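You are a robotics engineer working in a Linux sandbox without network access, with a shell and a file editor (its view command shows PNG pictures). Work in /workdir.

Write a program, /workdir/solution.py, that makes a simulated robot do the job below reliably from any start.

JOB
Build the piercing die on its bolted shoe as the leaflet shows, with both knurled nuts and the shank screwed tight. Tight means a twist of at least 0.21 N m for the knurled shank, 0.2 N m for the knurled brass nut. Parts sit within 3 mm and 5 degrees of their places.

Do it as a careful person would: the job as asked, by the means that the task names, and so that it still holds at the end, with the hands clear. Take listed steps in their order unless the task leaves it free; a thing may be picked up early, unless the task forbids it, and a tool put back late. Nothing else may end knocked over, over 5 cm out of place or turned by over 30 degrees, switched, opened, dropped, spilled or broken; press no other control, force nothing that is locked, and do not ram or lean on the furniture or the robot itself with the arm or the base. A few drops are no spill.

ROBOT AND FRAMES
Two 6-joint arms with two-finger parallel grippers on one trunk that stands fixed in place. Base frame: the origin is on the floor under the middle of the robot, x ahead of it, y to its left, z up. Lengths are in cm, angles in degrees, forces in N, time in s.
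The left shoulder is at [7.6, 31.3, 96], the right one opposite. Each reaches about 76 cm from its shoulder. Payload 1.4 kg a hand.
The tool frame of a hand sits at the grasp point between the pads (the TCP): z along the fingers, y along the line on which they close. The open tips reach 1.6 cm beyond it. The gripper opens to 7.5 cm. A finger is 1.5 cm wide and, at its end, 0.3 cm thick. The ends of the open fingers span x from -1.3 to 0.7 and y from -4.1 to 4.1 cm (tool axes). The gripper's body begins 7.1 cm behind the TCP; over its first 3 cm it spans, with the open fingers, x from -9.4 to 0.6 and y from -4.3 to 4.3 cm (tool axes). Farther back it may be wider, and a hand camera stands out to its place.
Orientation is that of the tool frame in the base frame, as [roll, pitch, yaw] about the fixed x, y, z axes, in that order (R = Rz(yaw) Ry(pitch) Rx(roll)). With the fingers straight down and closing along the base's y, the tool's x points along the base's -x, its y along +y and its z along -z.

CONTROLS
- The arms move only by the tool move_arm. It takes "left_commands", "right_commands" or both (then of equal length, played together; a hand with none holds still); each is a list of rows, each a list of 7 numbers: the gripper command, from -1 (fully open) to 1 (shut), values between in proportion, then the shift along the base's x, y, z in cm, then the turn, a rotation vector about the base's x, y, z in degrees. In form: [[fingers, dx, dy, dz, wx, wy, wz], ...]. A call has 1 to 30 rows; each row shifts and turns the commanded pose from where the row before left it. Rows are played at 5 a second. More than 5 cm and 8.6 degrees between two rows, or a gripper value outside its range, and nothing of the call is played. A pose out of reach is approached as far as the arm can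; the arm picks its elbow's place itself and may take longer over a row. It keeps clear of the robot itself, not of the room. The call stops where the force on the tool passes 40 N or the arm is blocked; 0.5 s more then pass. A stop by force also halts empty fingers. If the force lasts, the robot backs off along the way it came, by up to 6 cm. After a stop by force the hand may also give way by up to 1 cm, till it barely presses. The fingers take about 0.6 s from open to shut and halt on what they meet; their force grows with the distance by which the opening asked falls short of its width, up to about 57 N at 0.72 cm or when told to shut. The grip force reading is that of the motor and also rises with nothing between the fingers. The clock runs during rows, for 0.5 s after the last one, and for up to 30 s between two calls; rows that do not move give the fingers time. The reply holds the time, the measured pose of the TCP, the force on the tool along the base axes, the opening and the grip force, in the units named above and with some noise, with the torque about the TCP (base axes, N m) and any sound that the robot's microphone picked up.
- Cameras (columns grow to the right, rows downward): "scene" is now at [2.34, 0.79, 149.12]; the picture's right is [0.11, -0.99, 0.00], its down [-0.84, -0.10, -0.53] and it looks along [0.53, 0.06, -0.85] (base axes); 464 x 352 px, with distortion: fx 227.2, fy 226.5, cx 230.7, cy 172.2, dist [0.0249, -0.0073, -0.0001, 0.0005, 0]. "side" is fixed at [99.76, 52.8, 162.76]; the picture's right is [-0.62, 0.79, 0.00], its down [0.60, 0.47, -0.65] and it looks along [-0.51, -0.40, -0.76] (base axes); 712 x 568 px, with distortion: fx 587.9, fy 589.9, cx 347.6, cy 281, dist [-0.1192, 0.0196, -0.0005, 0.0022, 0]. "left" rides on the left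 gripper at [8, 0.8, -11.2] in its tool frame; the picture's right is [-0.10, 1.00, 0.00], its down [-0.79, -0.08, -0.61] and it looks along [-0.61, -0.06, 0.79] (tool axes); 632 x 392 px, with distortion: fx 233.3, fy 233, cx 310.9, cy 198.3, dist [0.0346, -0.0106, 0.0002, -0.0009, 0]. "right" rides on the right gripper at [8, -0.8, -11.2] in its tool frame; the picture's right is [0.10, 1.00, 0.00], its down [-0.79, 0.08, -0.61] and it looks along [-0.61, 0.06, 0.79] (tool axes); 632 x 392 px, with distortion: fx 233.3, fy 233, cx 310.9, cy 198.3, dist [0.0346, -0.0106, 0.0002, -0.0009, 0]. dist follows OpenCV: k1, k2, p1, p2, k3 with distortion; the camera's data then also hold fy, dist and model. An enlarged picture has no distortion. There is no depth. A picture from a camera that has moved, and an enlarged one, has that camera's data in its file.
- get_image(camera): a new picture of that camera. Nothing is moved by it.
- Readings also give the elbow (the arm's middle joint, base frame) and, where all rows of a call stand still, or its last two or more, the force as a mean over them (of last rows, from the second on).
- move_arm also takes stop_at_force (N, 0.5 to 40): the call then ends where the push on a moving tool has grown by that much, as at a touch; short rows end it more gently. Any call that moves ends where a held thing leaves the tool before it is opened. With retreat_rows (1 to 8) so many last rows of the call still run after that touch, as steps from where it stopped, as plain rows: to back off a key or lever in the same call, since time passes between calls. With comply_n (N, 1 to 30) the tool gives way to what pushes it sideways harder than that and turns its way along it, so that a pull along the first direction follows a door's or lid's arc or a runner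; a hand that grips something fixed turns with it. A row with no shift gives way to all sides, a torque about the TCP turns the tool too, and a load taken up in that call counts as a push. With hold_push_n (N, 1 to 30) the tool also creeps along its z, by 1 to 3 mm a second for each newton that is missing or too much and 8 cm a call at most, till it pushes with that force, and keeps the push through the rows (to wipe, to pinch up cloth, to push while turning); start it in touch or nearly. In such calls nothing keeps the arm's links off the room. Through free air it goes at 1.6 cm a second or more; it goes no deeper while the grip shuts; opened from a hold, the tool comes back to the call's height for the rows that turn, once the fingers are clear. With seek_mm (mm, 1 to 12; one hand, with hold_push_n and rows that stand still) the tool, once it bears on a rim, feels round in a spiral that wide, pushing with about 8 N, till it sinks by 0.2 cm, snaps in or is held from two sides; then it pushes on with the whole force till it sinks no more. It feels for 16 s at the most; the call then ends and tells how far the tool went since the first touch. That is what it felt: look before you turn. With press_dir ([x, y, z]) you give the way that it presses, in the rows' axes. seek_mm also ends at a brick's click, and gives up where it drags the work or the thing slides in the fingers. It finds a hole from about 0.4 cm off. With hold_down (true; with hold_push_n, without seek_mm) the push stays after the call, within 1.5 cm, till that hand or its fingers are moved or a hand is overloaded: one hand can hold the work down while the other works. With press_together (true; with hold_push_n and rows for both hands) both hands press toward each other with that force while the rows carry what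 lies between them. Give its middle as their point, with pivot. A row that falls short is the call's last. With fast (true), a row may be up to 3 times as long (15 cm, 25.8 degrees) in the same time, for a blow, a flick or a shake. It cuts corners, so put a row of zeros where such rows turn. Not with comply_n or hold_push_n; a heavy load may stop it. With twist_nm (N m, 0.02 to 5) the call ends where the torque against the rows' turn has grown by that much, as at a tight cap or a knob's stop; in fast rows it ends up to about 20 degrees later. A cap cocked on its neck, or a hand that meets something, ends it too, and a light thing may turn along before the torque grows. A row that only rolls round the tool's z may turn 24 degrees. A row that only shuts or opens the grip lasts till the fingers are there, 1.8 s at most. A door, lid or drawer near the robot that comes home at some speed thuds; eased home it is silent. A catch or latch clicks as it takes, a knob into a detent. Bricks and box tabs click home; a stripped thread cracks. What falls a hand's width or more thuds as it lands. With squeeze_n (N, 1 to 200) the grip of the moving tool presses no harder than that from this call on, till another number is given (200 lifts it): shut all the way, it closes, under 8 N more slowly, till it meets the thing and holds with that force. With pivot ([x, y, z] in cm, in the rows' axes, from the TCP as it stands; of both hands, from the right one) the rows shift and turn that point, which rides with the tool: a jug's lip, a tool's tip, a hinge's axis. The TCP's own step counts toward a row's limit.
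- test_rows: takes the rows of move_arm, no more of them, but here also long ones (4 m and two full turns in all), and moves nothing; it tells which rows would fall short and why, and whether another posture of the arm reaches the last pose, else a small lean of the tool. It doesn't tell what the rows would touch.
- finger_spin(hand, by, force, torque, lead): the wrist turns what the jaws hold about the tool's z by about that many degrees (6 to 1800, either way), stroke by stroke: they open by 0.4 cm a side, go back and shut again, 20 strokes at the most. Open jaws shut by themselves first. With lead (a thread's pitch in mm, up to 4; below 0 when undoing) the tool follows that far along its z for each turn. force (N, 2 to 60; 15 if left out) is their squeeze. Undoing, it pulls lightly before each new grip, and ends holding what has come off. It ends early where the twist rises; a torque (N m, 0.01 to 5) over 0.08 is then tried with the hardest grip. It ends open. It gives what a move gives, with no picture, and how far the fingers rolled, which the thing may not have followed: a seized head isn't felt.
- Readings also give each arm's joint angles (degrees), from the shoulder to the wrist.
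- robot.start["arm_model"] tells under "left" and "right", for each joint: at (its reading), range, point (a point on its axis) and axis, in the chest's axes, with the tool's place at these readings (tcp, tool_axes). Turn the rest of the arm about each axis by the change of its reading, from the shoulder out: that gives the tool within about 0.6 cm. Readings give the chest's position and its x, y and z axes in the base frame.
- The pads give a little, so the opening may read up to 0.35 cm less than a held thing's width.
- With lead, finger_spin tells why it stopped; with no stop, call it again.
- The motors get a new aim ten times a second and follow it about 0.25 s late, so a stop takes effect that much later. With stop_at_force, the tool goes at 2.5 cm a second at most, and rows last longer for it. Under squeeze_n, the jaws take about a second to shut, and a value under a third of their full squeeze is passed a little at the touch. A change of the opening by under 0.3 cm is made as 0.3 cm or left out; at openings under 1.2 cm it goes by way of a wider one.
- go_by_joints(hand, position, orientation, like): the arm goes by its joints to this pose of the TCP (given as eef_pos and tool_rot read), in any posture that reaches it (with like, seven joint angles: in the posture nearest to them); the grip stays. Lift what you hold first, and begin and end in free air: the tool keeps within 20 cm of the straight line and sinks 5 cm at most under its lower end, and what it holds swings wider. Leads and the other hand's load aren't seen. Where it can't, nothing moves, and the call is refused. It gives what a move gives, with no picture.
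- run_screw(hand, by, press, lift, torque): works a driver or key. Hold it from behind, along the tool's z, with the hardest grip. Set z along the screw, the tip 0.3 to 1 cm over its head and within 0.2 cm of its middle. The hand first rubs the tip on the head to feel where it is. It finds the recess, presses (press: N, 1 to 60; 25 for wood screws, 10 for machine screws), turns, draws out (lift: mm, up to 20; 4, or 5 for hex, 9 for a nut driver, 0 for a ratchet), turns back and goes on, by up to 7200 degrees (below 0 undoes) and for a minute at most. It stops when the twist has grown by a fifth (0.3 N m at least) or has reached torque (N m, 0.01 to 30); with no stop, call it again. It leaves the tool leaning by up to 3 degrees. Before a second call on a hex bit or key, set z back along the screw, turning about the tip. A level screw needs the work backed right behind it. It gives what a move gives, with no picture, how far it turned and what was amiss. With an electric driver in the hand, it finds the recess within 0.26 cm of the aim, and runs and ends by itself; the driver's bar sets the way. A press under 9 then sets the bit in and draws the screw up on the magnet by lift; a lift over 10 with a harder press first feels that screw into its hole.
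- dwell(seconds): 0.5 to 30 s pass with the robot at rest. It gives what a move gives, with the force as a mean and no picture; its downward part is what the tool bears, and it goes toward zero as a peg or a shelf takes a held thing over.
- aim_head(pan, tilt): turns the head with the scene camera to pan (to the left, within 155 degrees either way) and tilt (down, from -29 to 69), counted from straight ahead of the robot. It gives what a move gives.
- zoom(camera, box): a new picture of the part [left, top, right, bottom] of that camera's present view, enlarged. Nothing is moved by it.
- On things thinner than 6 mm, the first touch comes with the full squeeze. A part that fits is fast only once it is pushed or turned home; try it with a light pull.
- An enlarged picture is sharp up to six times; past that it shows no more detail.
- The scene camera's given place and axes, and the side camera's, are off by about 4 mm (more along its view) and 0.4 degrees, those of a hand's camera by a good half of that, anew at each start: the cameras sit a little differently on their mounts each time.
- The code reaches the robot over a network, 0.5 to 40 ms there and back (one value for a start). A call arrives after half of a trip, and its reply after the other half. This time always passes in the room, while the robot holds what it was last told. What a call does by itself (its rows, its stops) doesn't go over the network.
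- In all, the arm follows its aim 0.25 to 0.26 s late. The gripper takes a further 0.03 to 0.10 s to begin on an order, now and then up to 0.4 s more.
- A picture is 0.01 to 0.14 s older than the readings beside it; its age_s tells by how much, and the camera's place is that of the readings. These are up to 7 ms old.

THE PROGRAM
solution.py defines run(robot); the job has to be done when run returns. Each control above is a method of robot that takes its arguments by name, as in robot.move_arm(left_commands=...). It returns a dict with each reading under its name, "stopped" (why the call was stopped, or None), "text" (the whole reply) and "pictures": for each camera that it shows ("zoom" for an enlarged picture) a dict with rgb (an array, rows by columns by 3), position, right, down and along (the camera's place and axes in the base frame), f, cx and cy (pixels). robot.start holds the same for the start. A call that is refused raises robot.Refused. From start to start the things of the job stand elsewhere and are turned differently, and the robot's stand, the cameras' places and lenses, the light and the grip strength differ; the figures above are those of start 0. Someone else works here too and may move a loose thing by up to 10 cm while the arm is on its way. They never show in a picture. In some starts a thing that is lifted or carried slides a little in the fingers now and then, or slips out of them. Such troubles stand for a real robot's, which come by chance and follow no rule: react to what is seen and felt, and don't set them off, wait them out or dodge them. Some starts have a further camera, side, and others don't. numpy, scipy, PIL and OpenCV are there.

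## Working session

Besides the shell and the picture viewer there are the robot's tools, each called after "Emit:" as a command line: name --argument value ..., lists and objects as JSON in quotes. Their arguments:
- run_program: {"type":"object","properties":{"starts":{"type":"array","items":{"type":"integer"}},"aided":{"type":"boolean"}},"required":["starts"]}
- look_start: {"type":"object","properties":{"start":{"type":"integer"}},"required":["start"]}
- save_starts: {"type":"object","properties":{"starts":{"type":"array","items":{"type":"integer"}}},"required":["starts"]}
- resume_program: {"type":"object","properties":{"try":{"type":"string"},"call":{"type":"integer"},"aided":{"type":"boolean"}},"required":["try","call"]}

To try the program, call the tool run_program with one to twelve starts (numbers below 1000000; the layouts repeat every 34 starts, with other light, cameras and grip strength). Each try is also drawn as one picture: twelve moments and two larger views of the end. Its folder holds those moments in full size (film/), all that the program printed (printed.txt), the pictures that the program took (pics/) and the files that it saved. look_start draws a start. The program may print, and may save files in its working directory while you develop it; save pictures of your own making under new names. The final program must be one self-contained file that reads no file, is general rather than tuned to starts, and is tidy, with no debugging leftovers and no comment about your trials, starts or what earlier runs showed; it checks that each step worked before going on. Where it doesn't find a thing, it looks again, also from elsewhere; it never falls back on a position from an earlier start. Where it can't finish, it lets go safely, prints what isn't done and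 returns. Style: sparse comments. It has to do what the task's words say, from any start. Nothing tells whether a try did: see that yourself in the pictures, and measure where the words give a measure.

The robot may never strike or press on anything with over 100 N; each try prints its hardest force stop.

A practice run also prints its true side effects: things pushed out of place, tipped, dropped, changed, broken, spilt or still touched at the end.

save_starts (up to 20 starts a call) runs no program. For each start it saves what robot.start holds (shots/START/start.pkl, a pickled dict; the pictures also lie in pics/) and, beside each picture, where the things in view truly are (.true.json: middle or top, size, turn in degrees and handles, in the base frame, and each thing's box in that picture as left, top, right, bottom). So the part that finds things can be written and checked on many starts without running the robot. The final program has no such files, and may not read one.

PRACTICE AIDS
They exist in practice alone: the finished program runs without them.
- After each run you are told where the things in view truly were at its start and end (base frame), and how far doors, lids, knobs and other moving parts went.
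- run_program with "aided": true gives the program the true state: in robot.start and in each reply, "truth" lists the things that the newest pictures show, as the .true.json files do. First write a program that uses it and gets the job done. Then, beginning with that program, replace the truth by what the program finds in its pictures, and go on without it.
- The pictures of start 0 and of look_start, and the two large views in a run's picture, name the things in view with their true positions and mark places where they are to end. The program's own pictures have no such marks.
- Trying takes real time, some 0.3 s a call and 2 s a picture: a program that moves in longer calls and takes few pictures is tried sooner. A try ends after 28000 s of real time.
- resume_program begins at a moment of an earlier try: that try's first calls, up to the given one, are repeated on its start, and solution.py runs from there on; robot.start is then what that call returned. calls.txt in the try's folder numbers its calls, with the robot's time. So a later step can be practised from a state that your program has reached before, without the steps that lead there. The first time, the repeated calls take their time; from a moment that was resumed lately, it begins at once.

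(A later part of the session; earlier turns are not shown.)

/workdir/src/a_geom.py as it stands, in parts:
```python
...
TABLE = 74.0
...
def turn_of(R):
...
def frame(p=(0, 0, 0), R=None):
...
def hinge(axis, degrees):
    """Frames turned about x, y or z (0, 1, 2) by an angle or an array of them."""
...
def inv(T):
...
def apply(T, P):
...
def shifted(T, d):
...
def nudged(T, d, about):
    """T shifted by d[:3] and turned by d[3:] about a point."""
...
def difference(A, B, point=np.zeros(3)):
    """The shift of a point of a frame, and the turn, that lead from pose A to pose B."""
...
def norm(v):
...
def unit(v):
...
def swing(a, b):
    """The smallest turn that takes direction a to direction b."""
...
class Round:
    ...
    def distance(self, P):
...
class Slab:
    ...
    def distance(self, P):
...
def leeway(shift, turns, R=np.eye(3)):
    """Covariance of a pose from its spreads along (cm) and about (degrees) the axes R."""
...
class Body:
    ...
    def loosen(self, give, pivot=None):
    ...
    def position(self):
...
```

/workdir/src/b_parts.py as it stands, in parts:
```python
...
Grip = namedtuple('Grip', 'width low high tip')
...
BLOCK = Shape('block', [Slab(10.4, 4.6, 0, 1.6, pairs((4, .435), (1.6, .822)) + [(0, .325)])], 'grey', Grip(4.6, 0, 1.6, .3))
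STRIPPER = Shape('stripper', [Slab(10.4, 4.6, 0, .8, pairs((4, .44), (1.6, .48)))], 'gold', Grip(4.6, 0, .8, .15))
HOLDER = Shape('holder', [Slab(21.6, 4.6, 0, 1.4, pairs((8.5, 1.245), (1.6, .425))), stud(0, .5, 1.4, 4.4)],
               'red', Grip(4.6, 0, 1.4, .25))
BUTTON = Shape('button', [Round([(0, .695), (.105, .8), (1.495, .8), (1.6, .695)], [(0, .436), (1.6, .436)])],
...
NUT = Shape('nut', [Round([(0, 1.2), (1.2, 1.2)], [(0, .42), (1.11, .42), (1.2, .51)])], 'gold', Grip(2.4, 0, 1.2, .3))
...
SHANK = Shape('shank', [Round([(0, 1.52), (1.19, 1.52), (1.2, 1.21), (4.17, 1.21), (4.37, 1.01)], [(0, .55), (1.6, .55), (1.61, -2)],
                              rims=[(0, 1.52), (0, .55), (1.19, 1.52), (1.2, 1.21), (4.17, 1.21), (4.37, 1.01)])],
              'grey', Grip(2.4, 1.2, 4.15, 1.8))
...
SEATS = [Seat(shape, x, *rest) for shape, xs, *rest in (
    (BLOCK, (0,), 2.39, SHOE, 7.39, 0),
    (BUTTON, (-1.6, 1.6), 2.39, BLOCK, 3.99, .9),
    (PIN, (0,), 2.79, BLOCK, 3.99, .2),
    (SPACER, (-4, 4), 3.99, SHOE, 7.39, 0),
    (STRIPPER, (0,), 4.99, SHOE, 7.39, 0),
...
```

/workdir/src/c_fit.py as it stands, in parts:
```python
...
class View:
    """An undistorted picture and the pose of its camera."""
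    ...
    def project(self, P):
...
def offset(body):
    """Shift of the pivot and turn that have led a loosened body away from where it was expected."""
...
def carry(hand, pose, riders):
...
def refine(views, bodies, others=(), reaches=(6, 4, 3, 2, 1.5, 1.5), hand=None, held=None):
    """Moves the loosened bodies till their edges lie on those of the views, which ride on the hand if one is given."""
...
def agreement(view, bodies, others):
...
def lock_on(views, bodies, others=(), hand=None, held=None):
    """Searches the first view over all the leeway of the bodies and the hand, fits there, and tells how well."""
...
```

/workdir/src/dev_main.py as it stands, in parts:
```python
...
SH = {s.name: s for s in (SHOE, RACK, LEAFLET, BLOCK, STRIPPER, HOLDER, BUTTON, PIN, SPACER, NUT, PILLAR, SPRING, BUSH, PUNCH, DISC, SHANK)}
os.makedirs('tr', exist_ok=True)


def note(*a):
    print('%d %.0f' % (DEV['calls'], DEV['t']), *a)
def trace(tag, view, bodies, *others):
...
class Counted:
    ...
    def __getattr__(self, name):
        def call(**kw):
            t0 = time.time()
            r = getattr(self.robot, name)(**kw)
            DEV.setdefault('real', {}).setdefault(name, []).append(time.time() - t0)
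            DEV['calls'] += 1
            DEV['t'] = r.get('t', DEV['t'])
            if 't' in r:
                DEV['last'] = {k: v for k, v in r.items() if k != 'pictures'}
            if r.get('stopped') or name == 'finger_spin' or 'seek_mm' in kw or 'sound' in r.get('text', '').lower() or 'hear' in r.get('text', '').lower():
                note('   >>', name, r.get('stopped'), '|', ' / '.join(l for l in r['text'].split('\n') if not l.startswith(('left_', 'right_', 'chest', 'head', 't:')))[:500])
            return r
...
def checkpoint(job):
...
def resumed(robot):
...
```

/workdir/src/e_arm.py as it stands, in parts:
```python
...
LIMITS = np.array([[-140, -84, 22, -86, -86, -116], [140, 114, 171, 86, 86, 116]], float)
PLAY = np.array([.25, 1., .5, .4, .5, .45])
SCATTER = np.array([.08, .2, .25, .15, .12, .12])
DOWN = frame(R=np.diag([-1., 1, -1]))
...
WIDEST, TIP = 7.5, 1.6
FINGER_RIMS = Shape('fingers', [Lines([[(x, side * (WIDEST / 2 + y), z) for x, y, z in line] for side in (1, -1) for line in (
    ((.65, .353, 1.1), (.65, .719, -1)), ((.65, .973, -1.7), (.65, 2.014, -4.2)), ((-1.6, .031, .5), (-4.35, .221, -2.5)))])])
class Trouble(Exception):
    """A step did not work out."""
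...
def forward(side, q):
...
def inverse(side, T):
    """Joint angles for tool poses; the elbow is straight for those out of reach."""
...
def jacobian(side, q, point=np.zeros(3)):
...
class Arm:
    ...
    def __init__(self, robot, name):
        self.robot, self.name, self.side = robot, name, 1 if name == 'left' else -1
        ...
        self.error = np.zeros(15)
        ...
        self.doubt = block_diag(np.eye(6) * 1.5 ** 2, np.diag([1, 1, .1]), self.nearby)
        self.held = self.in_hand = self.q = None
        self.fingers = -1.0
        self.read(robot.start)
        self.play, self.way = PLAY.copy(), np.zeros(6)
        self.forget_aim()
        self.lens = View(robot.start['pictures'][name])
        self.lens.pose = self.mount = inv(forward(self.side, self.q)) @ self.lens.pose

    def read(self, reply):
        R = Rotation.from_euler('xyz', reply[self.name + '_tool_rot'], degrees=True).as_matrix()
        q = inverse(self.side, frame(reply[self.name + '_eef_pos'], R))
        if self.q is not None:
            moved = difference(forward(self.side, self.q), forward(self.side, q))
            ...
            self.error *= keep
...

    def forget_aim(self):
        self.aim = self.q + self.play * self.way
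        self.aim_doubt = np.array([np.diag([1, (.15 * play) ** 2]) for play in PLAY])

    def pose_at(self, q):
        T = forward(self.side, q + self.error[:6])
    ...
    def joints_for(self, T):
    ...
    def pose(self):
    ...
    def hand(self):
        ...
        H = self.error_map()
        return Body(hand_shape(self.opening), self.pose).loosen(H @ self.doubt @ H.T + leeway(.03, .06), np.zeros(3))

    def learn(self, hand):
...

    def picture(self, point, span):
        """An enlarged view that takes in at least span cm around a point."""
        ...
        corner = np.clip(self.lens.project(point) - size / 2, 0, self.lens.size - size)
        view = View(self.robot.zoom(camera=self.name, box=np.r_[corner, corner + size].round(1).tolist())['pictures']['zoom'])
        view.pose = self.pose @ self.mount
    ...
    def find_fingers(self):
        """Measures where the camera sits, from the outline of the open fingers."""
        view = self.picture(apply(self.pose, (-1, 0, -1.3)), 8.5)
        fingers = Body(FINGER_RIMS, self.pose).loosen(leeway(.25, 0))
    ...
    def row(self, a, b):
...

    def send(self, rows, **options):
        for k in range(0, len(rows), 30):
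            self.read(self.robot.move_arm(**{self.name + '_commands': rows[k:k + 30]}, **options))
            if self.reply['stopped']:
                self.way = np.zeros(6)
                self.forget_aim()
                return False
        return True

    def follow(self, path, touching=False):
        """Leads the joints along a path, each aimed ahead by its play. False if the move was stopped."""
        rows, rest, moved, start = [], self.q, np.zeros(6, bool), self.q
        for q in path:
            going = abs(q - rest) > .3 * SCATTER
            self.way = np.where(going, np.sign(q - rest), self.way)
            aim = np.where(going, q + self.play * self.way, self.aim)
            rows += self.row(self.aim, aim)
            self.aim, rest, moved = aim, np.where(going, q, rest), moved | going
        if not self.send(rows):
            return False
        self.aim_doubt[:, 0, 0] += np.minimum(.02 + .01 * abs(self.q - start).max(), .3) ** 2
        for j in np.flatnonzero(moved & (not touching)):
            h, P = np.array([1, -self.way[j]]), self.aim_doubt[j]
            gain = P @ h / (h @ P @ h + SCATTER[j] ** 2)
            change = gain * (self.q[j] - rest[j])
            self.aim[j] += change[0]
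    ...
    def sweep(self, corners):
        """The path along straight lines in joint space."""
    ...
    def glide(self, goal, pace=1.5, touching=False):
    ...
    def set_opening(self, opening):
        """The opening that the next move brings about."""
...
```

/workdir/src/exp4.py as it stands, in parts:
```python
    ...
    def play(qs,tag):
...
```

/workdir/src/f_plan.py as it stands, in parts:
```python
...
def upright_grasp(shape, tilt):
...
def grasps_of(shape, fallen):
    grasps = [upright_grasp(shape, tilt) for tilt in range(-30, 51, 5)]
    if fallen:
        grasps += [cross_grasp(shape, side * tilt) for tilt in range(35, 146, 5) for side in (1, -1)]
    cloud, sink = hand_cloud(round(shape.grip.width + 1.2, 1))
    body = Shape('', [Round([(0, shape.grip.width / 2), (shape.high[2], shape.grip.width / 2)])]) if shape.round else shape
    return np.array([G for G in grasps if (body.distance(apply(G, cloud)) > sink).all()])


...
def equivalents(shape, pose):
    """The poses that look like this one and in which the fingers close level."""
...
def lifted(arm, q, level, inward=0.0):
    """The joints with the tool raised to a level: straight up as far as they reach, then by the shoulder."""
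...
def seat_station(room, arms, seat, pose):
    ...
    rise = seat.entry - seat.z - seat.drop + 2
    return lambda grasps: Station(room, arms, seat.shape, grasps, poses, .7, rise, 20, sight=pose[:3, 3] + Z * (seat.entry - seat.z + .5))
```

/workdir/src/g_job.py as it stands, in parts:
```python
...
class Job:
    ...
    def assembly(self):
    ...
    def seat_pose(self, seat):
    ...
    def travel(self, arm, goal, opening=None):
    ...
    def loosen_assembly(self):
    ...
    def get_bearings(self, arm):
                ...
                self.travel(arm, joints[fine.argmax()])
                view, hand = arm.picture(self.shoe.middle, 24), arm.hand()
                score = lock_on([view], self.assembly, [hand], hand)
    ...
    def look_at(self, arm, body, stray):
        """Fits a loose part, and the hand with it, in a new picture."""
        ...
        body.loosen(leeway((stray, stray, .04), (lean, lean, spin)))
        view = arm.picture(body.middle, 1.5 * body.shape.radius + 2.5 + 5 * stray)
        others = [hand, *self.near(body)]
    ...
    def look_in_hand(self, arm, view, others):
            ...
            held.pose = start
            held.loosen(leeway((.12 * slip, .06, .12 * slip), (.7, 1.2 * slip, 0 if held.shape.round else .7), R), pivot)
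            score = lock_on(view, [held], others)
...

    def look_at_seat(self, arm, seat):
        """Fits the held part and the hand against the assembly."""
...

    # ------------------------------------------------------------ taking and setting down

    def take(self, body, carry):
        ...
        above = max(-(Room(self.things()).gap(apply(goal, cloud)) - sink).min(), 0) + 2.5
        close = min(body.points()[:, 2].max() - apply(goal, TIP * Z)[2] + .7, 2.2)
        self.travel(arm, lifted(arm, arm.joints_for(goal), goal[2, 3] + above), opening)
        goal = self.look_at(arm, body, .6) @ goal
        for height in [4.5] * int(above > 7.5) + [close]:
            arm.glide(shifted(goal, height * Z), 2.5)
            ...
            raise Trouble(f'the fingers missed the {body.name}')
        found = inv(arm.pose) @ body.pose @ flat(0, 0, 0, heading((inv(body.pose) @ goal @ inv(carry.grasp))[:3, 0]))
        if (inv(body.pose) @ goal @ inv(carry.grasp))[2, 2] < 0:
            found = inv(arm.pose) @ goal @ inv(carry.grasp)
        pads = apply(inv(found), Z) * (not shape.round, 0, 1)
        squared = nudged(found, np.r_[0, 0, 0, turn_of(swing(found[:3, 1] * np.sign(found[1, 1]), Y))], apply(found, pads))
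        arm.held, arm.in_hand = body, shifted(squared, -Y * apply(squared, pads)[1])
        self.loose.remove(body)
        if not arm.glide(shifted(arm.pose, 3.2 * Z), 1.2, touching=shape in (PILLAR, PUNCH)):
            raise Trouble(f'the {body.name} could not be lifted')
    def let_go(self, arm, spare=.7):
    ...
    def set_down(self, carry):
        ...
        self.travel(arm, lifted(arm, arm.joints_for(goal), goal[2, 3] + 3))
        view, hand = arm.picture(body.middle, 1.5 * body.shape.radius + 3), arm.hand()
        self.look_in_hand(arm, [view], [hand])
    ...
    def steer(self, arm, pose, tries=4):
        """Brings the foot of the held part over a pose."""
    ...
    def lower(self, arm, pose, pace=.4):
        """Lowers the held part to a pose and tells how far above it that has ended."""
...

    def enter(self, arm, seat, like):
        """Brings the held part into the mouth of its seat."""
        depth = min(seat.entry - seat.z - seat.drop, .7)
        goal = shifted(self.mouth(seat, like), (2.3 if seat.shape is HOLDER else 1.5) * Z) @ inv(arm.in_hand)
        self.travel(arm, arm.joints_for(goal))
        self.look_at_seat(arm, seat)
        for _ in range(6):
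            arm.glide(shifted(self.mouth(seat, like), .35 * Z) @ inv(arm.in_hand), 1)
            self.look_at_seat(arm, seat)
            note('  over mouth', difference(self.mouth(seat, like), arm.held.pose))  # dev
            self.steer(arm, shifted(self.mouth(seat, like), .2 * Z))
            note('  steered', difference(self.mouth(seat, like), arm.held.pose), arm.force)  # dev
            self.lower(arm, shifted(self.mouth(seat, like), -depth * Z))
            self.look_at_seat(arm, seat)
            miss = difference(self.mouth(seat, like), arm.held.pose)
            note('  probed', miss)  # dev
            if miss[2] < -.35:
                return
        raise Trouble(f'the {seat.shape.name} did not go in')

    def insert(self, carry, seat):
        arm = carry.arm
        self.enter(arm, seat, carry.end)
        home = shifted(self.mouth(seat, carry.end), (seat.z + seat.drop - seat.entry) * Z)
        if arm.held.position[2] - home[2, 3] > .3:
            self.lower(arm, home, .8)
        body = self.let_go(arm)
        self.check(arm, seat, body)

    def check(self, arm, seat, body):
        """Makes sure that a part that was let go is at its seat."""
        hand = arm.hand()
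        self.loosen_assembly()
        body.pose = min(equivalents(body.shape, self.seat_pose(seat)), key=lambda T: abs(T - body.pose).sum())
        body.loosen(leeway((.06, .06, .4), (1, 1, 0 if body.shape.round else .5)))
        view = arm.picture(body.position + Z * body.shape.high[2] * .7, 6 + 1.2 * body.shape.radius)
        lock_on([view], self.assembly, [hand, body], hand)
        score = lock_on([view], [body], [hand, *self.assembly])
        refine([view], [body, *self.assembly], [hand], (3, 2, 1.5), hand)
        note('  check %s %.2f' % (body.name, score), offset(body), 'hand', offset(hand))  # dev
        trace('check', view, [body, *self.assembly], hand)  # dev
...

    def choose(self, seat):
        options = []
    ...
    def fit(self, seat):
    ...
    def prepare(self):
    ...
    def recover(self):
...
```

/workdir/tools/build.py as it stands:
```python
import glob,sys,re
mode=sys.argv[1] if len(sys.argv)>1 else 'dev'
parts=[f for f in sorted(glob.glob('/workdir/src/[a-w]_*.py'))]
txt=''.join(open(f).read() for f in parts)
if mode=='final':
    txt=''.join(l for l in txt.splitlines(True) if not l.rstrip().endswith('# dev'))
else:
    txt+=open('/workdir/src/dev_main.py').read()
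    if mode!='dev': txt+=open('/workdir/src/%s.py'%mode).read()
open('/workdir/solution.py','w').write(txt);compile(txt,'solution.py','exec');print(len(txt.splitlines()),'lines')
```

```bash
cd /workdir; tail -qn1 runs/010*/log.txt; cat > /tmp/a.py <<'E'
exec(open('/workdir/tools/lib.py').read())
for s in (2,6,7):
    R=pickle.load(open(f'/workdir/runs/010_start{s}/rec.pkl','rb'));side=R[0]['side']
    print('start',s,R[0]['q'],np.sqrt(np.diag(R[0]['spread'])))
    for a,b in zip(R,R[1:]):
        dq=b['q']-a['q'];dt=difference(a['true'],b['true']);J=jacobian(side,a['q']);e=dt-J@dq
        if b['tag'][0]=='j':
            j=int(b['tag'][1]);w=np.r_[1,1,1,.3,.3,.3]
            print('%s%.2f>%.2f(%.2f)'%('' if 'small' in b['tag'] or '-1' in b['tag'] else ' |j%d '%j,dq[j],(J[:,j]*w)@(dt*w-np.delete(J,j,1)@np.delete(dq,j)*w)/((J[:,j]*w)@(J[:,j]*w)),norm(e[:3])),end=' ' if not(b is R[12] or b is R[24] or b is R[36]) else '\n')
        elif s!=6: print(b['tag'],'read',(J@dq)[:3],'true',dt,b['force'])
E
python3 /tmp/a.py
```

```text
118 67 checkpoint {'zoom': (66, 78), 'move_arm': (50, 149), 'aim_head': (1, 3), 'get_image': (1, 1)} cpu 13
118 66 checkpoint {'zoom': (66, 71), 'move_arm': (50, 155), 'aim_head': (1, 3), 'get_image': (1, 1)} cpu 14
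118 66 checkpoint {'zoom': (66, 72), 'move_arm': (50, 148), 'aim_head': (1, 4), 'get_image': (1, 1)} cpu 14
start 2 [-37.96  50.69  63.28  53.85  -0.05   9.54] [0.04 0.03 0.03 0.16 0.3  0.12]
 |j0 1.22>0.86(0.31) -0.91>-0.53(0.32)  |j0 0.96>0.56(0.34) -0.33>0.02(0.29) -0.29>-0.27(0.05) -0.22>-0.23(0.02)  |j1 1.18>1.16(0.04) -0.70>-0.47(0.20)  |j1 0.56>0.31(0.23) -0.29>-0.10(0.17) -1.00>-0.98(0.06) -0.38>-0.44(0.15)
 |j2 1.05>1.00(0.09) -1.43>-1.38(0.08)  |j2 1.67>1.68(0.10) 0.13>0.22(0.08) -0.23>-0.29(0.11) -0.42>-0.49(0.08)  |j3 2.17>2.17(0.04) -1.84>-1.80(0.03)  |j3 2.35>2.33(0.05) -0.25>-0.26(0.09) -0.41>-0.38(0.04) -0.67>-0.68(0.04)
 |j4 1.95>1.70(0.11) -2.28>-1.97(0.11)  |j4 2.13>2.06(0.06) -0.52>-0.36(0.03) -0.29>-0.24(0.05) -0.18>-0.15(0.04)  |j5 2.06>2.05(0.03) -2.07>-1.89(0.08)  |j5 1.82>1.66(0.04) -0.64>-0.52(0.04) -0.43>-0.44(0.05) -0.50>-0.45(0.01)
hover read [ 1.82 -1.43 -5.08] true [  1.72  -1.18  -5.14  -0.63  -0.53 -10.2 ] [ 0.4 -0.4  2.2]
press0 read [-0.05  0.01 -0.43] true [-0.05  0.04 -0.42  0.05  0.11 -0.02] [ 2.7 -1.8  3. ]
press1 read [ 0.03  0.03 -0.04] true [-0.   -0.   -0.03 -0.01 -0.04  0.01] [0.1 0.3 4.1]
press2 read [ 0.01  0.01 -0.02] true [ 0.    0.01 -0.   -0.   -0.06 -0.  ] [ 1.1 -2.   5.3]
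press3 read [-0.02 -0.03 -0.02] true [-0.   -0.    0.    0.    0.04 -0.  ] [ 1.4 -0.4  6.8]
press4 read [ 0.01  0.01 -0.06] true [-0.   -0.   -0.    0.02 -0.    0.01] [ 2.6 -1.9  9.8]
press5 read [0.02 0.02 0.01] true [-0.    0.   -0.   -0.02 -0.02 -0.02] [ 3.2 -3.1  9.1]
start 6 [33.16 45.97 71.3  53.59  2.19 13.96] [0.04 0.03 0.04 0.18 0.26 0.12]
 |j0 1.22>1.19(0.04) -1.01>-0.61(0.32)  |j0 1.01>0.63(0.31) -0.31>0.01(0.25) -0.30>-0.29(0.04) -0.32>-0.33(0.02)  |j1 1.03>0.91(0.09) -0.17>0.15(0.25)  |j1 0.57>0.32(0.20) -0.22>-0.05(0.16) 0.02>0.00(0.09) 0.01>0.01(0.00)
 |j2 1.10>1.06(0.04) -1.80>-1.71(0.12)  |j2 1.74>1.66(0.12) -0.45>-0.50(0.07) -0.02>0.01(0.03) -0.25>-0.25(0.05)  |j3 2.00>1.97(0.05) -1.58>-1.50(0.06)  |j3 1.60>1.48(0.09) -0.41>-0.31(0.05) -0.30>-0.34(0.03) -0.35>-0.32(0.02)
 |j4 1.81>1.63(0.06) -1.79>-1.59(0.05)  |j4 2.13>2.01(0.02) -0.66>-0.48(0.05) -0.28>-0.21(0.06) -0.42>-0.47(0.05)  |j5 1.79>1.80(0.04) -2.04>-2.02(0.07)  |j5 2.07>2.00(0.09) -0.66>-0.52(0.09) -0.44>-0.45(0.06) -0.33>-0.35(0.03)
start 7 [-33.04  44.36  74.2   51.05   1.63  12.04] [0.04 0.03 0.03 0.14 0.27 0.11]
 |j0 1.46>1.13(0.27) -1.11>-0.81(0.24)  |j0 1.24>0.91(0.27) -0.28>0.03(0.26) -0.16>-0.13(0.04) -0.25>-0.28(0.05)  |j1 1.23>1.23(0.02) -0.19>-0.02(0.14)  |j1 0.89>0.60(0.24) 0.02>0.25(0.20) 0.02>0.03(0.04) -0.16>-0.15(0.04)
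 |j2 1.88>1.81(0.08) -1.47>-1.44(0.04)  |j2 1.09>1.07(0.02) -0.25>-0.21(0.03) -0.46>-0.43(0.03) -0.11>-0.09(0.07)  |j3 2.59>2.60(0.06) -1.98>-1.99(0.08)  |j3 1.99>1.98(0.06) -0.64>-0.58(0.02) -0.15>-0.22(0.05) -0.36>-0.37(0.00)
 |j4 2.18>2.00(0.07) -2.21>-1.87(0.13)  |j4 1.73>1.42(0.15) -0.48>-0.31(0.06) -0.37>-0.27(0.08) -0.43>-0.49(0.06)  |j5 2.06>2.00(0.07) -2.33>-2.23(0.08)  |j5 2.06>2.02(0.05) -0.70>-0.59(0.03) -0.39>-0.49(0.02) -0.51>-0.36(0.03)
hover read [ 0.99  2.28 -0.3 ] true [ 1.1   2.78  0.05  5.32  0.72 -8.82] [ 4.2  6.7 20.3]
press0 read [-0.01 -0.   -0.03] true [-0.01  0.    0.    0.02 -0.05 -0.03] [ 2.6  7.8 21.2]
press1 read [ 0.01 -0.   -0.  ] true [ 0.    0.    0.   -0.05 -0.09 -0.09] [ 5.   5.6 21.6]
press2 read [ 0.03 -0.   -0.05] true [-0.    0.   -0.01  0.01 -0.06 -0.01] [ 3.9  8.  23.7]
press3 read [ 0.   -0.   -0.02] true [ 0.   -0.    0.01  0.03  0.02 -0.01] [ 2.8  8.6 24.5]
press4 read [ 0.    0.   -0.02] true [-0.    0.   -0.    0.   -0.05 -0.03] [ 3.1  8.9 26. ]
press5 read [-0.01 -0.   -0.02] true [ 0.    0.   -0.    0.01 -0.01 -0.03] [ 1.4  7.8 26.6]
```

```bash
cd /workdir; cat > /tmp/a.py <<'E'
exec(open('/workdir/tools/lib.py').read())
for s in (2,6,7):
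    R=pickle.load(open(f'/workdir/runs/010_start{s}/rec.pkl','rb'));side=R[0]['side']
    aim=R[0]['aim'].copy();E=[aim-R[0]['q']];W=[R[0]['way']]
    for a,b in zip(R[:36],R[1:37]):
        j=int(b['tag'][1]);aim[j]+=b['path'][0][j]+a['play'][j]*b['way'][j]-a['aim'][j];E.append(aim-b['q']);W.append(b['way'])
    E=np.array(E);print('start',s,'play0',R[0]['play'],'end',R[36]['play'],'way0',W[0])
    for j in range(6): print('  j',j,E[6*j:6*j+7,j],' others drift',E[[0,6*j,6*j+6,36],j])
E
python3 /tmp/a.py; grep "lowered\|steered" runs/009_start0/log.txt | cut -c1-100 | head -12
```

```text
start 2 play0 [0.25 1.19 0.63 0.41 0.47 0.45] end [0.28 1.25 0.61 0.4  0.44 0.45] way0 [-1.  1.  1. -1.  1. -1.]
  j 0 [-0.24  0.22 -0.55  0.39 -0.25 -0.26 -0.32]  others drift [-0.24 -0.24 -0.32 -0.11]
  j 1 [ 0.67  1.21 -1.69  1.75 -1.35 -0.62 -1.03]  others drift [ 1.17  0.67 -1.03 -0.41]
  j 2 [-0.24  0.78 -0.33  0.29 -0.94 -0.69 -0.51]  others drift [ 0.61 -0.24 -0.51  0.13]
  j 3 [ 0.14  0.24 -0.65 -0.09 -0.9  -0.82 -0.59]  others drift [-0.38  0.14 -0.59 -0.11]
  j 4 [ 0.32  0.52 -0.15  0.45 -0.27 -0.48 -0.66]  others drift [ 0.48  0.32 -0.66 -0.09]
  j 5 [-0.2   0.39 -0.42  0.61 -0.26 -0.41 -0.37]  others drift [-0.44 -0.2  -0.37 -0.37]
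start 6 play0 [0.24 0.6  0.33 0.36 0.45 0.47] end [0.27 0.91 0.26 0.46 0.48 0.45] way0 [ 1.  1.  1. -1. -1.  1.]
  j 0 [ 0.24  0.22 -0.45  0.37 -0.26 -0.25 -0.21]  others drift [ 0.24  0.24 -0.21 -0.04]
  j 1 [ 0.42  0.77 -1.55  1.12 -1.07 -1.32 -1.39]  others drift [ 0.54  0.42 -1.39 -0.3 ]
  j 2 [ 0.11  0.43  0.31 -0.01  0.05 -0.33 -0.14]  others drift [ 0.63  0.11 -0.14 -0.26]
  j 3 [-0.2   0.36 -0.78  0.63 -0.56 -0.71 -0.7 ]  others drift [-0.45 -0.2  -0.7   0.17]
  j 4 [-0.24  0.63 -0.55  0.39 -0.32 -0.65 -0.57]  others drift [-0.5  -0.24 -0.57 -0.19]
  j 5 [ 0.13  0.68 -0.28  0.56 -0.15 -0.3  -0.43]  others drift [ 0.45  0.13 -0.43 -0.43]
start 7 play0 [0.24 0.83 0.4  0.46 0.47 0.45] end [0.21 1.14 0.37 0.43 0.48 0.38] way0 [-1.  1.  1. -1.  1. -1.]
  j 0 [-0.22 -0.02 -0.43  0.01 -0.35 -0.46 -0.4 ]  others drift [-0.22 -0.22 -0.4  -0.13]
  j 1 [ 0.21  0.8  -1.86  0.94 -1.68 -1.77 -1.67]  others drift [ 0.89  0.21 -1.67 -0.68]
  j 2 [-0.01 -0.28 -0.42  0.26 -0.56 -0.34 -0.65]  others drift [ 0.4  -0.01 -0.65 -0.01]
  j 3 [-0.41 -0.13 -0.77  0.07 -0.62 -1.06 -0.95]  others drift [-0.44 -0.41 -0.95 -0.35]
  j 4 [ 0.19  0.29 -0.38  0.67 -0.41 -0.54 -0.51]  others drift [ 0.48  0.19 -0.51 -0.38]
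  j 5 [ 0.07  0.39 -0.15  0.45 -0.1  -0.33 -0.25]  others drift [-0.44  0.07 -0.25 -0.25]
44 61   steered [-0.04  0.02  0.07 -0.55 -0.27 -0.15] [-4.   2.2 -6. ]
45 62   lowered [-0.07 -0.1   0.66 -0.34 -0.39  0.15] [-8.1  4.4 -1.9] 
50 64   steered [ 0.03  0.    0.09 -0.35  0.23  0.07] [ 0.9 -1.1 -1.9]
51 66   lowered [-0.04 -0.07  0.7  -0.14 -0.27 -0.13] [ 5.6 -2.5  4.2] 
58 70   steered [-0.04  0.06  0.16 -0.2   0.46 -0.07] [-5.1  1.8 -4.1]
59 71   lowered [ 0.02 -0.14  0.78 -0.3  -0.04 -0.16] [ 8.2 -3.6  2.5] 
66 75   steered [-0.02 -0.06  0.19 -0.15  0.2   0.16] [-1.3  0.7 -3.5]
67 76   lowered [ 0.02 -0.2   0.8  -0.25 -0.5  -0.12] [ 5.2 -1.9  1.4] 
74 81   steered [-0.04  0.02  0.22  0.26  0.3   0.13] [-9.4  4.4 -4.5]
75 82   lowered [ 0.13 -0.04  0.93 -0.33 -0.4   0.05] [ 9.2 -5.5 -0.8] 
82 86   steered [ 0.13 -0.18  0.16 -0.2   0.13  0.03] [ 4.6 -2.1 -3.5]
83 88   lowered [ 0.24 -0.21  0.84 -0.3  -0.77 -0.16] [ 8.4 -5.4 -2. ] 
```

```bash
cd /workdir; cat > /tmp/a.py <<'E'
exec(open('/workdir/tools/lib.py').read())
data=[]
for s in (2,6,7):
    R=pickle.load(open(f'/workdir/runs/010_start{s}/rec.pkl','rb'));side=R[0]['side']
    aim=R[0]['aim'].copy();E=[aim-R[0]['q']]
    for a,b in zip(R[:36],R[1:37]):
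        j=int(b['tag'][1]);aim[j]+=b['path'][0][j]+a['play'][j]*b['way'][j]-a['aim'][j];E.append(aim-b['q'])
    data.append((side,R[:37],np.array(E)))
def playop(q,w0,b):
    x=q[0]-b*w0;out=[]
    for v in q: x=np.clip(x,v-b,v+b);out.append(v-x)
    return np.array(out)
def fitit(name,feat):
    A=[];y=[]
    for k,(side,R,E) in enumerate(data):
        F=feat(R,E);d0=inverse(side,R[0]['true'])-R[0]['q']
        for r,f in zip(R,F):
            d=difference(forward(side,r['q']+d0),r['true']);J=jacobian(side,r['q']+d0);Wt=np.linalg.cholesky(np.linalg.inv(r['spread'])).T
            c=np.zeros((6,18));c[:,6*k:6*k+6]=J
            A.append(Wt@np.c_[c,np.hstack([-J*x for x in f])]);y.append(Wt@d)
    A=np.vstack(A);y=np.concatenate(y);x=np.linalg.lstsq(A,y,rcond=None)[0];print(name,'rms %.2f'%np.std(y-A@x));print(x[18:].reshape(-1,6))
fitit('none',lambda R,E:[[0*e] for e in E])
fitit('way',lambda R,E:[[r['way']] for r in R])
fitit('e',lambda R,E:[[e] for e in E])
fitit('way+e',lambda R,E:[[r['way'],e] for r,e in zip(R,E)])
b=np.array([.18,.13,.03,.03,.11,.05])
fitit('playop',lambda R,E:[[p] for p in playop([r['q'] for r in R],R[0]['way'],b)])
fitit('playop+e',lambda R,E:[[p,e] for p,e in zip(playop([r['q'] for r in R],R[0]['way'],b),E)])
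def tau(r):
    J=jacobian(r['side'],r['q']);return J[:3].T@r['force']
fitit('way+force',lambda R,E:[[r['way'],tau(r)] for r in R])
E
python3 /tmp/a.py
```

```text
none rms 3.07
[[0. 0. 0. 0. 0. 0.]]
way rms 1.99
[[ 0.14  0.07 -0.02  0.01  0.04  0.09]]
e rms 2.32
[[ 0.36  0.08  0.03 -0.    0.26  0.04]]
way+e rms 1.85
[[ 0.13 -0.01  0.    0.01 -0.05  0.1 ]
 [ 0.06  0.09  0.02 -0.    0.27 -0.13]]
playop rms 1.54
[[0.9  0.39 0.44 0.21 0.82 0.72]]
playop+e rms 1.23
[[ 0.88  0.03 -0.05  0.23  0.84  0.97]
 [ 0.05  0.07  0.02 -0.    0.   -0.02]]
way+force rms 1.76
[[ 0.12  0.03 -0.    0.02  0.04  0.07]
 [-0.06 -0.04  0.04 -0.04  0.05 -0.21]]
```

```bash
cd /workdir; python3 - <<'E'
def sub(path,*pairs):
    s=open(path).read()
    for a,b in pairs:
        assert s.count(a)==1,(path,a,s.count(a));s=s.replace(a,b)
    open(path,'w').write(s)
open('tools/ed.py','w').write('''def sub(path,*pairs):
    path='/workdir/src/'+path;s=open(path).read()
    for a,b in pairs:
        assert s.count(a)==1,(path,a,s.count(a));s=s.replace(a,b)
    open(path,'w').write(s)
def between(path,a,b,new):
    path='/workdir/src/'+path;s=open(path).read();assert s.count(a)==1,(a,s.count(a));i=s.index(a);j=s.index(b,i+1) if b else len(s)
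    open(path,'w').write(s[:i]+new+s[j:])
''')
exec(open('tools/ed.py').read())
sub('e_arm.py',
('PLAY = np.array([.25, 1., .5, .4, .5, .45])\n','''PLAY = np.array([.28, 1.15, .42, .45, .5, .42])
LASH = np.array([.16, 0, 0, 0, .09, .05])
FLEX = np.array([.05, .07, .02, 0, 0, 0])
'''),
('''        self.held = self.in_hand = self.q = None
        self.fingers = -1.0
        self.read(robot.start)
        self.play, self.way = PLAY.copy(), np.zeros(6)
        self.forget_aim()
''','''        self.held = self.in_hand = self.q = self.aim = None
        self.fingers, self.play, self.gears = -1.0, PLAY.copy(), np.zeros(6)
        self.read(robot.start)
'''),
('''inv(forward(self.side, self.q)) @ self.lens.pose''','''inv(forward(self.side, self.motors)) @ self.lens.pose'''),
('''        q = inverse(self.side, frame(reply[self.name + '_eef_pos'], R))
''','''        self.motors = inverse(self.side, frame(reply[self.name + '_eef_pos'], R))
        if self.aim is None:
            self.aim = self.motors
            self.aim_doubt = np.array([np.diag([1, (.15 * play) ** 2]) for play in PLAY])
        self.gears = np.clip(self.gears, self.motors - LASH, self.motors + LASH)
        q = self.gears - FLEX * np.clip(self.aim - self.motors, -4, 4)
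'''),
('''    def forget_aim(self):
        self.aim = self.q + self.play * self.way
        self.aim_doubt = np.array([np.diag([1, (.15 * play) ** 2]) for play in PLAY])

''',''),
('H @ self.doubt @ H.T + leeway(.03, .06)','H @ self.doubt @ H.T + leeway(.05, .1)'),
('''view = self.picture(apply(self.pose, (-1, 0, -1.3)), 8.5)''','''view = self.picture(apply(self.pose, FINGER_RIMS.solids[0].lines.reshape(-1, 3)), .6)'''))
between('e_arm.py','    def picture(','        view = View(self.robot','''    def picture(self, points, margin):
        """An enlarged view that takes in some points and a margin (cm) around them."""
        points = apply(inv(self.pose), points)
        uv, pad = self.lens.project(points), margin * self.lens.f / norm(points - self.lens.eye)[:, None]
        low, high = (np.clip(v, 0, self.lens.size) for v in ((uv - pad).min(0), (uv + pad).max(0)))
        size = self.lens.size * np.clip(((high - low) / self.lens.size).max(), 1 / 6, .9)
        corner = np.clip((low + high - size) / 2, 0, self.lens.size - size)
''')
between('e_arm.py','    def send(','        self.aim_doubt[:, 0, 0]','''    def send(self, rows, **options):
        for k in range(0, len(rows), 30):
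            reply = self.robot.move_arm(**{self.name + '_commands': rows[k:k + 30]}, **options)
            if reply['stopped'] or options:
                self.aim = None
            self.read(reply)
            if reply['stopped']:
                return False
        return True

    def follow(self, path, touching=False):
        """Leads the joints along a path, each aimed ahead by its play. False if the move was stopped."""
        rows, start, last, rest, way = [], self.q, self.q, self.motors, np.zeros(6)
        for q in path:
            going = abs(q - last) > .3 * SCATTER
            way, last = np.where(going, np.sign(q - last), way), np.where(going, q, last)
            self.gears = np.where(going, q + FLEX * self.play * way, self.gears)
            rest = np.where(going, self.gears + LASH * way, rest)
            rows += self.row(self.aim, rest + self.play * way)
            self.aim = rest + self.play * way
        self.gears = self.gears - 2 * LASH * way * (abs(last - start) > 1)
        if not self.send(rows):
            return False
''')
sub('e_arm.py',('np.flatnonzero(moved & (not touching))','np.flatnonzero(way * (not touching))'),
('np.array([1, -self.way[j]])','np.array([1, -way[j]])'),('gain * (self.q[j] - rest[j])','gain * (self.motors[j] - rest[j])'))
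sub('b_parts.py',("'red', Grip(4.6, 0, 1.4, .25))","'red', Grip(1, 1.4, 4.3, 1.8))"))
sub('f_plan.py',('''    grasps = [upright_grasp(shape, tilt) for tilt in range(-30, 51, 5)]
''','''    grasps = [upright_grasp(shape, tilt) for tilt in range(-30, 51, 5)]
    # The camera has to see past the block to the end of the shoe, and both ends of the holder.
    if shape is BLOCK:
        grasps = [shifted(G, -2 * X) for G in grasps]
    if shape is HOLDER:
        grasps = [hinge(2, yaw) @ G for yaw in range(45, 136, 15) for G in grasps]
'''),
('''    return np.array([G for G in grasps if (body.distance(apply(G, cloud)) > sink).all()])''','''    return np.array([G for G in grasps if (body.distance(apply(G, cloud)) > sink).all()])'''),
('rise, 20, sight','rise, 4 if seat.shape in (NUT, SHANK) else 20, sight'))
sub('g_job.py',
('arm.picture(self.shoe.middle, 24)','arm.picture(self.shoe.points(200), 4)'),
('arm.picture(body.middle, 1.5 * body.shape.radius + 2.5 + 5 * stray)','arm.picture(body.points(200), .8 + 3 * stray)'),
('arm.picture(body.middle, 1.5 * body.shape.radius + 3)','arm.picture(body.points(200), 1.2)'),
('arm.picture(body.position + Z * body.shape.high[2] * .7, 6 + 1.2 * body.shape.radius)','arm.picture(body.points(200), 2)'))
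between('g_job.py','    def look_at_seat(','    # ------------------------------------------------------------ taking','''    def locate_hand(self, arm, views, others, held=None):
        """Fits the hand against the assembly, with more leeway if need be."""
        self.loosen_assembly()
        for extra in (0, 1):
            hand = arm.hand()
            hand.give = hand.give + extra * leeway(.4, .8)
            score = lock_on(views, self.assembly, [hand, *others], hand, held)
            if score > .5 or extra and score > .35:
                return hand
            note('  poor lock %.2f' % score)  # dev
            trace('poor', views[0], self.assembly, hand, *others)  # dev
            carry(hand, arm.pose, [*views, *filter(None, [held])])
        raise Trouble('the assembly was not recognised')

    def look_at_seat(self, arm, seat):
        """Fits the held part and the hand against the assembly."""
        held = arm.held
        P = held.points(300)
        mouth = apply(self.shoe.pose, (seat.x, 0, seat.entry))
        views = [arm.picture(np.vstack([P, mouth + 8 * unit(mouth - held.middle) * (held.shape is BLOCK) * 0]), .6)] if held.shape.round else []
        around = self.shoe.points(400)
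        views.append(arm.picture(np.vstack([P, around[norm((around - mouth)[:, :2]) < (7 if held.shape.round else 12)]]), .8))
        own = self.look_in_hand(arm, views, [arm.hand(), *self.assembly])
        hand = self.locate_hand(arm, views[::-1], [held], held)
        refine(views, [held, *self.assembly], [hand], (3, 2, 1.5), hand, held)
        note('  seat look %.2f %.2f' % (own, agreement(views[-1], self.assembly, [hand, held])), 'held', offset(held), 'hand', offset(hand))  # dev
        for view in views: trace('seat', view, [held, *self.assembly], hand)  # dev
        arm.in_hand = inv(hand.pose) @ held.pose
        arm.learn(hand)

''')
sub('g_job.py',("mouth + 8 * unit(mouth - held.middle) * (held.shape is BLOCK) * 0]","mouth]"))
between('g_job.py','        found = inv(arm.pose) @ body.pose @ flat','        self.loose.remove','''        found = inv(arm.pose) @ goal @ inv(carry.grasp)
        pads = apply(inv(found), Z) * (shape in (BLOCK, STRIPPER), 0, 1)
        across = found[:3, 1] if shape in (BLOCK, STRIPPER) else np.cross(found[:3, 2], np.cross(Y, found[:3, 2]))
        squared = nudged(found, np.r_[0, 0, 0, turn_of(swing(across * np.sign(across[1]), Y))], apply(found, pads))
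        arm.held, arm.in_hand = body, shifted(squared, -Y * apply(squared, pads)[1])
''')
sub('g_job.py',("0 if held.shape.round else .7), R), pivot)","0 if held.shape.round else slip * (1.5 if held.shape is HOLDER else .7)), R), pivot)"),
("        goal = self.look_at(arm, body, .6) @ goal\n","        goal = self.look_at(arm, body, .6) @ goal\n"),
("close = min(body.points()[:, 2].max() - apply(goal, TIP * Z)[2] + .7, 2.2)","close = min(body.points()[:, 2].max() - apply(goal, TIP * Z)[2] + .7, 2.2)"))
between('g_job.py','    def enter(','    def choose(','''    def enter(self, arm, seat, like):
        """Brings the held part into the mouth of its seat."""
        depth = min(seat.entry - seat.z - seat.drop, .7)
        goal = shifted(self.mouth(seat, like), (2.3 if seat.shape is HOLDER else 1.3) * Z) @ inv(arm.in_hand)
        self.travel(arm, arm.joints_for(goal))
        self.look_at_seat(arm, seat)
        for _ in range(3):
            arm.glide(shifted(self.mouth(seat, like), .45 * Z) @ inv(arm.in_hand), 1)
            self.look_at_seat(arm, seat)
            mouth = self.mouth(seat, like)
            note('  over mouth', difference(mouth, arm.held.pose))  # dev
            self.steer(arm, shifted(mouth, np.clip(arm.held.position[2] - mouth[2, 3], .2, .5) * Z))
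            note('  steered', difference(mouth, arm.held.pose), arm.force)  # dev
            if self.lower(arm, shifted(mouth, -depth * Z)) < depth - .45 and seat.shape not in (NUT, SHANK):
                return
            for k in range(3):
                self.look_at_seat(arm, seat)
                mouth = self.mouth(seat, like)
                miss = difference(mouth, arm.held.pose)
                note('  probed', miss)  # dev
                if miss[2] < -.4 or seat.shape in (NUT, SHANK) and norm(miss[:2]) < .1:
                    return
                if k == 2:
                    break
                if SEEK and seat.shape not in (NUT, SHANK):
                    arm.send([[1.] + [0.] * 6] * 2, hold_push_n=8, seek_mm=5, press_dir=[0, 0, -1])
                    note('  sought', difference(mouth, arm.held.pose), arm.force)  # dev
                else:
                    self.slide_in(arm, mouth)
        raise Trouble(f'the {seat.shape.name} did not go in')

    def slide_in(self, arm, mouth):
        """Draws a part that bears on the rim across the mouth."""
        miss, foot = difference(arm.held.pose, mouth), arm.held.position
        way = miss[:3] * (1, 1, 0)
        way += unit(way) * .25 * min(1, norm(way) / .08)
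        poses = [nudged(arm.pose, np.r_[way * share - Z * (.4 + .2 * share), miss[3:] * share * (1, 1, not arm.held.shape.round)], foot)
                 for share in np.linspace(0, 1, 7)]
        arm.follow(arm.joints_for(np.array(poses)), touching=True)
        note('  slid', difference(mouth, arm.held.pose), arm.force)  # dev

    def insert(self, carry, seat):
        arm = carry.arm
        self.enter(arm, seat, carry.end)
        if seat.shape in (NUT, SHANK):
            return self.screw(arm, seat)
        home = shifted(self.mouth(seat, carry.end), (seat.z + seat.drop - seat.entry) * Z)
        if arm.held.position[2] - home[2, 3] > .3:
            self.lower(arm, home, .8)
        body = self.let_go(arm)
        self.check(arm, seat, body)

    def screw(self, arm, seat):
        body = arm.held
        checkpoint(self)  # dev
        for k in range(5):
            reply = self.robot.finger_spin(hand=arm.name, by=360 if k == 0 else 1440, force=15, torque=.3, lead=1.25)
            arm.aim, arm.held = None, None
            arm.read(reply)
            arm.set_opening(arm.opening)
            note('  spun', arm.q, arm.opening, apply(inv(self.shoe.pose), apply(arm.pose, TIP * Z)))  # dev
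            body.pose = shifted(self.seat_pose(seat), Z * (body.position[2] - TABLE - seat.z))
            self.check(arm, seat, body, True)
            if body.position[2] - TABLE - seat.z < .1:
                break
        arm.follow(arm.sweep([arm.q, lifted(arm, arm.q, arm.pose[2, 3] + 4)]))

    def check(self, arm, seat, body, high=False):
        """Makes sure that a part that was let go is at its seat."""
        self.built.pop(seat, None)
        nominal = min(equivalents(body.shape, self.seat_pose(seat)), key=lambda T: abs(T - body.pose).sum())
        body.pose = shifted(nominal, Z * (body.position[2] - nominal[2, 3]) * high)
        body.loosen(leeway((.06, .06, .4), (1, 1, 0 if body.shape.round else .5)))
        P = body.points(300)
        around = self.shoe.points(400)
        views = [arm.picture(np.vstack([P, around[norm((around - body.position)[:, :2]) < 5]]), .8)]
        hand = self.locate_hand(arm, views, [body])
        score = lock_on(views, [body], [hand, *self.assembly])
        refine(views, [body, *self.assembly], [hand], (3, 2, 1.5), hand)
        note('  check %s %.2f' % (body.name, score), difference(nominal, body.pose), 'hand', offset(hand))  # dev
        trace('check', views[0], [body, *self.assembly], hand)  # dev
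        arm.learn(hand)
        self.built[seat] = body

''')
sub('dev_main.py',('''            if 't' in r:
''','''            if 't' in r:
                pickle.dump((name, kw, {k: v for k, v in r.items() if k not in ('pictures', 'arm_model')}), open('moves.pkl', 'ab'))
'''),("os.makedirs('tr', exist_ok=True)\n","os.makedirs('tr', exist_ok=True)\nSTART = int(os.getcwd().split('start')[-1].split('_')[0])\nSEEK = START % 2 == 0\n"))
E
cat > src/x_try.py <<'E'


def run(robot):
    robot = Counted(robot)
    try:
        job = resumed(robot)
        if not job:
            job = Job(robot)
            job.prepare()
        for seat in SEATS:
            for attempt in range(2):
                if seat not in job.built:
                    checkpoint(job)
                    try:
                        job.fit(seat)
                    except Trouble as e:
                        note('TROUBLE', e)
                        job.recover()
            if seat not in job.built:
                break
        checkpoint(job)
    except Exception:
        traceback.print_exc(file=sys.stdout)
E
python3 tools/build.py x_try; python3 /tmp/p.py 0 2 2>&1 | tail -3; sed -n '/def follow/,/def sweep/p' src/e_arm.py
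```

```text
1799 lines
0 2s nut r-15:4.7 l0:0.5 | spri r0:4.0 l0:0.5 | bush r35:7.8 l0:1.3 | punc l35:10.4 | punc l-30:5.0 | shan r-50:9.6 l0:1.1
2 2s spac l25:4.9 | bush r25:3.6 | punc l20:8.2 | punc l-5:3.8 | shan r115:16.0 l-50:11.5 l-5:3.1
    def follow(self, path, touching=False):
        """Leads the joints along a path, each aimed ahead by its play. False if the move was stopped."""
        rows, start, last, rest, way = [], self.q, self.q, self.motors, np.zeros(6)
        for q in path:
            going = abs(q - last) > .3 * SCATTER
            way, last = np.where(going, np.sign(q - last), way), np.where(going, q, last)
            self.gears = np.where(going, q + FLEX * self.play * way, self.gears)
            rest = np.where(going, self.gears + LASH * way, rest)
            rows += self.row(self.aim, rest + self.play * way)
            self.aim = rest + self.play * way
        self.gears = self.gears - 2 * LASH * way * (abs(last - start) > 1)
        if not self.send(rows):
            return False
        self.aim_doubt[:, 0, 0] += np.minimum(.02 + .01 * abs(self.q - start).max(), .3) ** 2
        for j in np.flatnonzero(way * (not touching)):
            h, P = np.array([1, -way[j]]), self.aim_doubt[j]
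            gain = P @ h / (h @ P @ h + SCATTER[j] ** 2)
            change = gain * (self.motors[j] - rest[j])
            self.aim[j] += change[0]
            self.play[j] = np.clip(self.play[j] + change[1], .4 * PLAY[j], 2 * PLAY[j])
            self.aim_doubt[j] = P - np.outer(gain, h @ P) + np.diag([0, .01 * PLAY[j]]) ** 2
        return True

    def sweep(self, corners):
```

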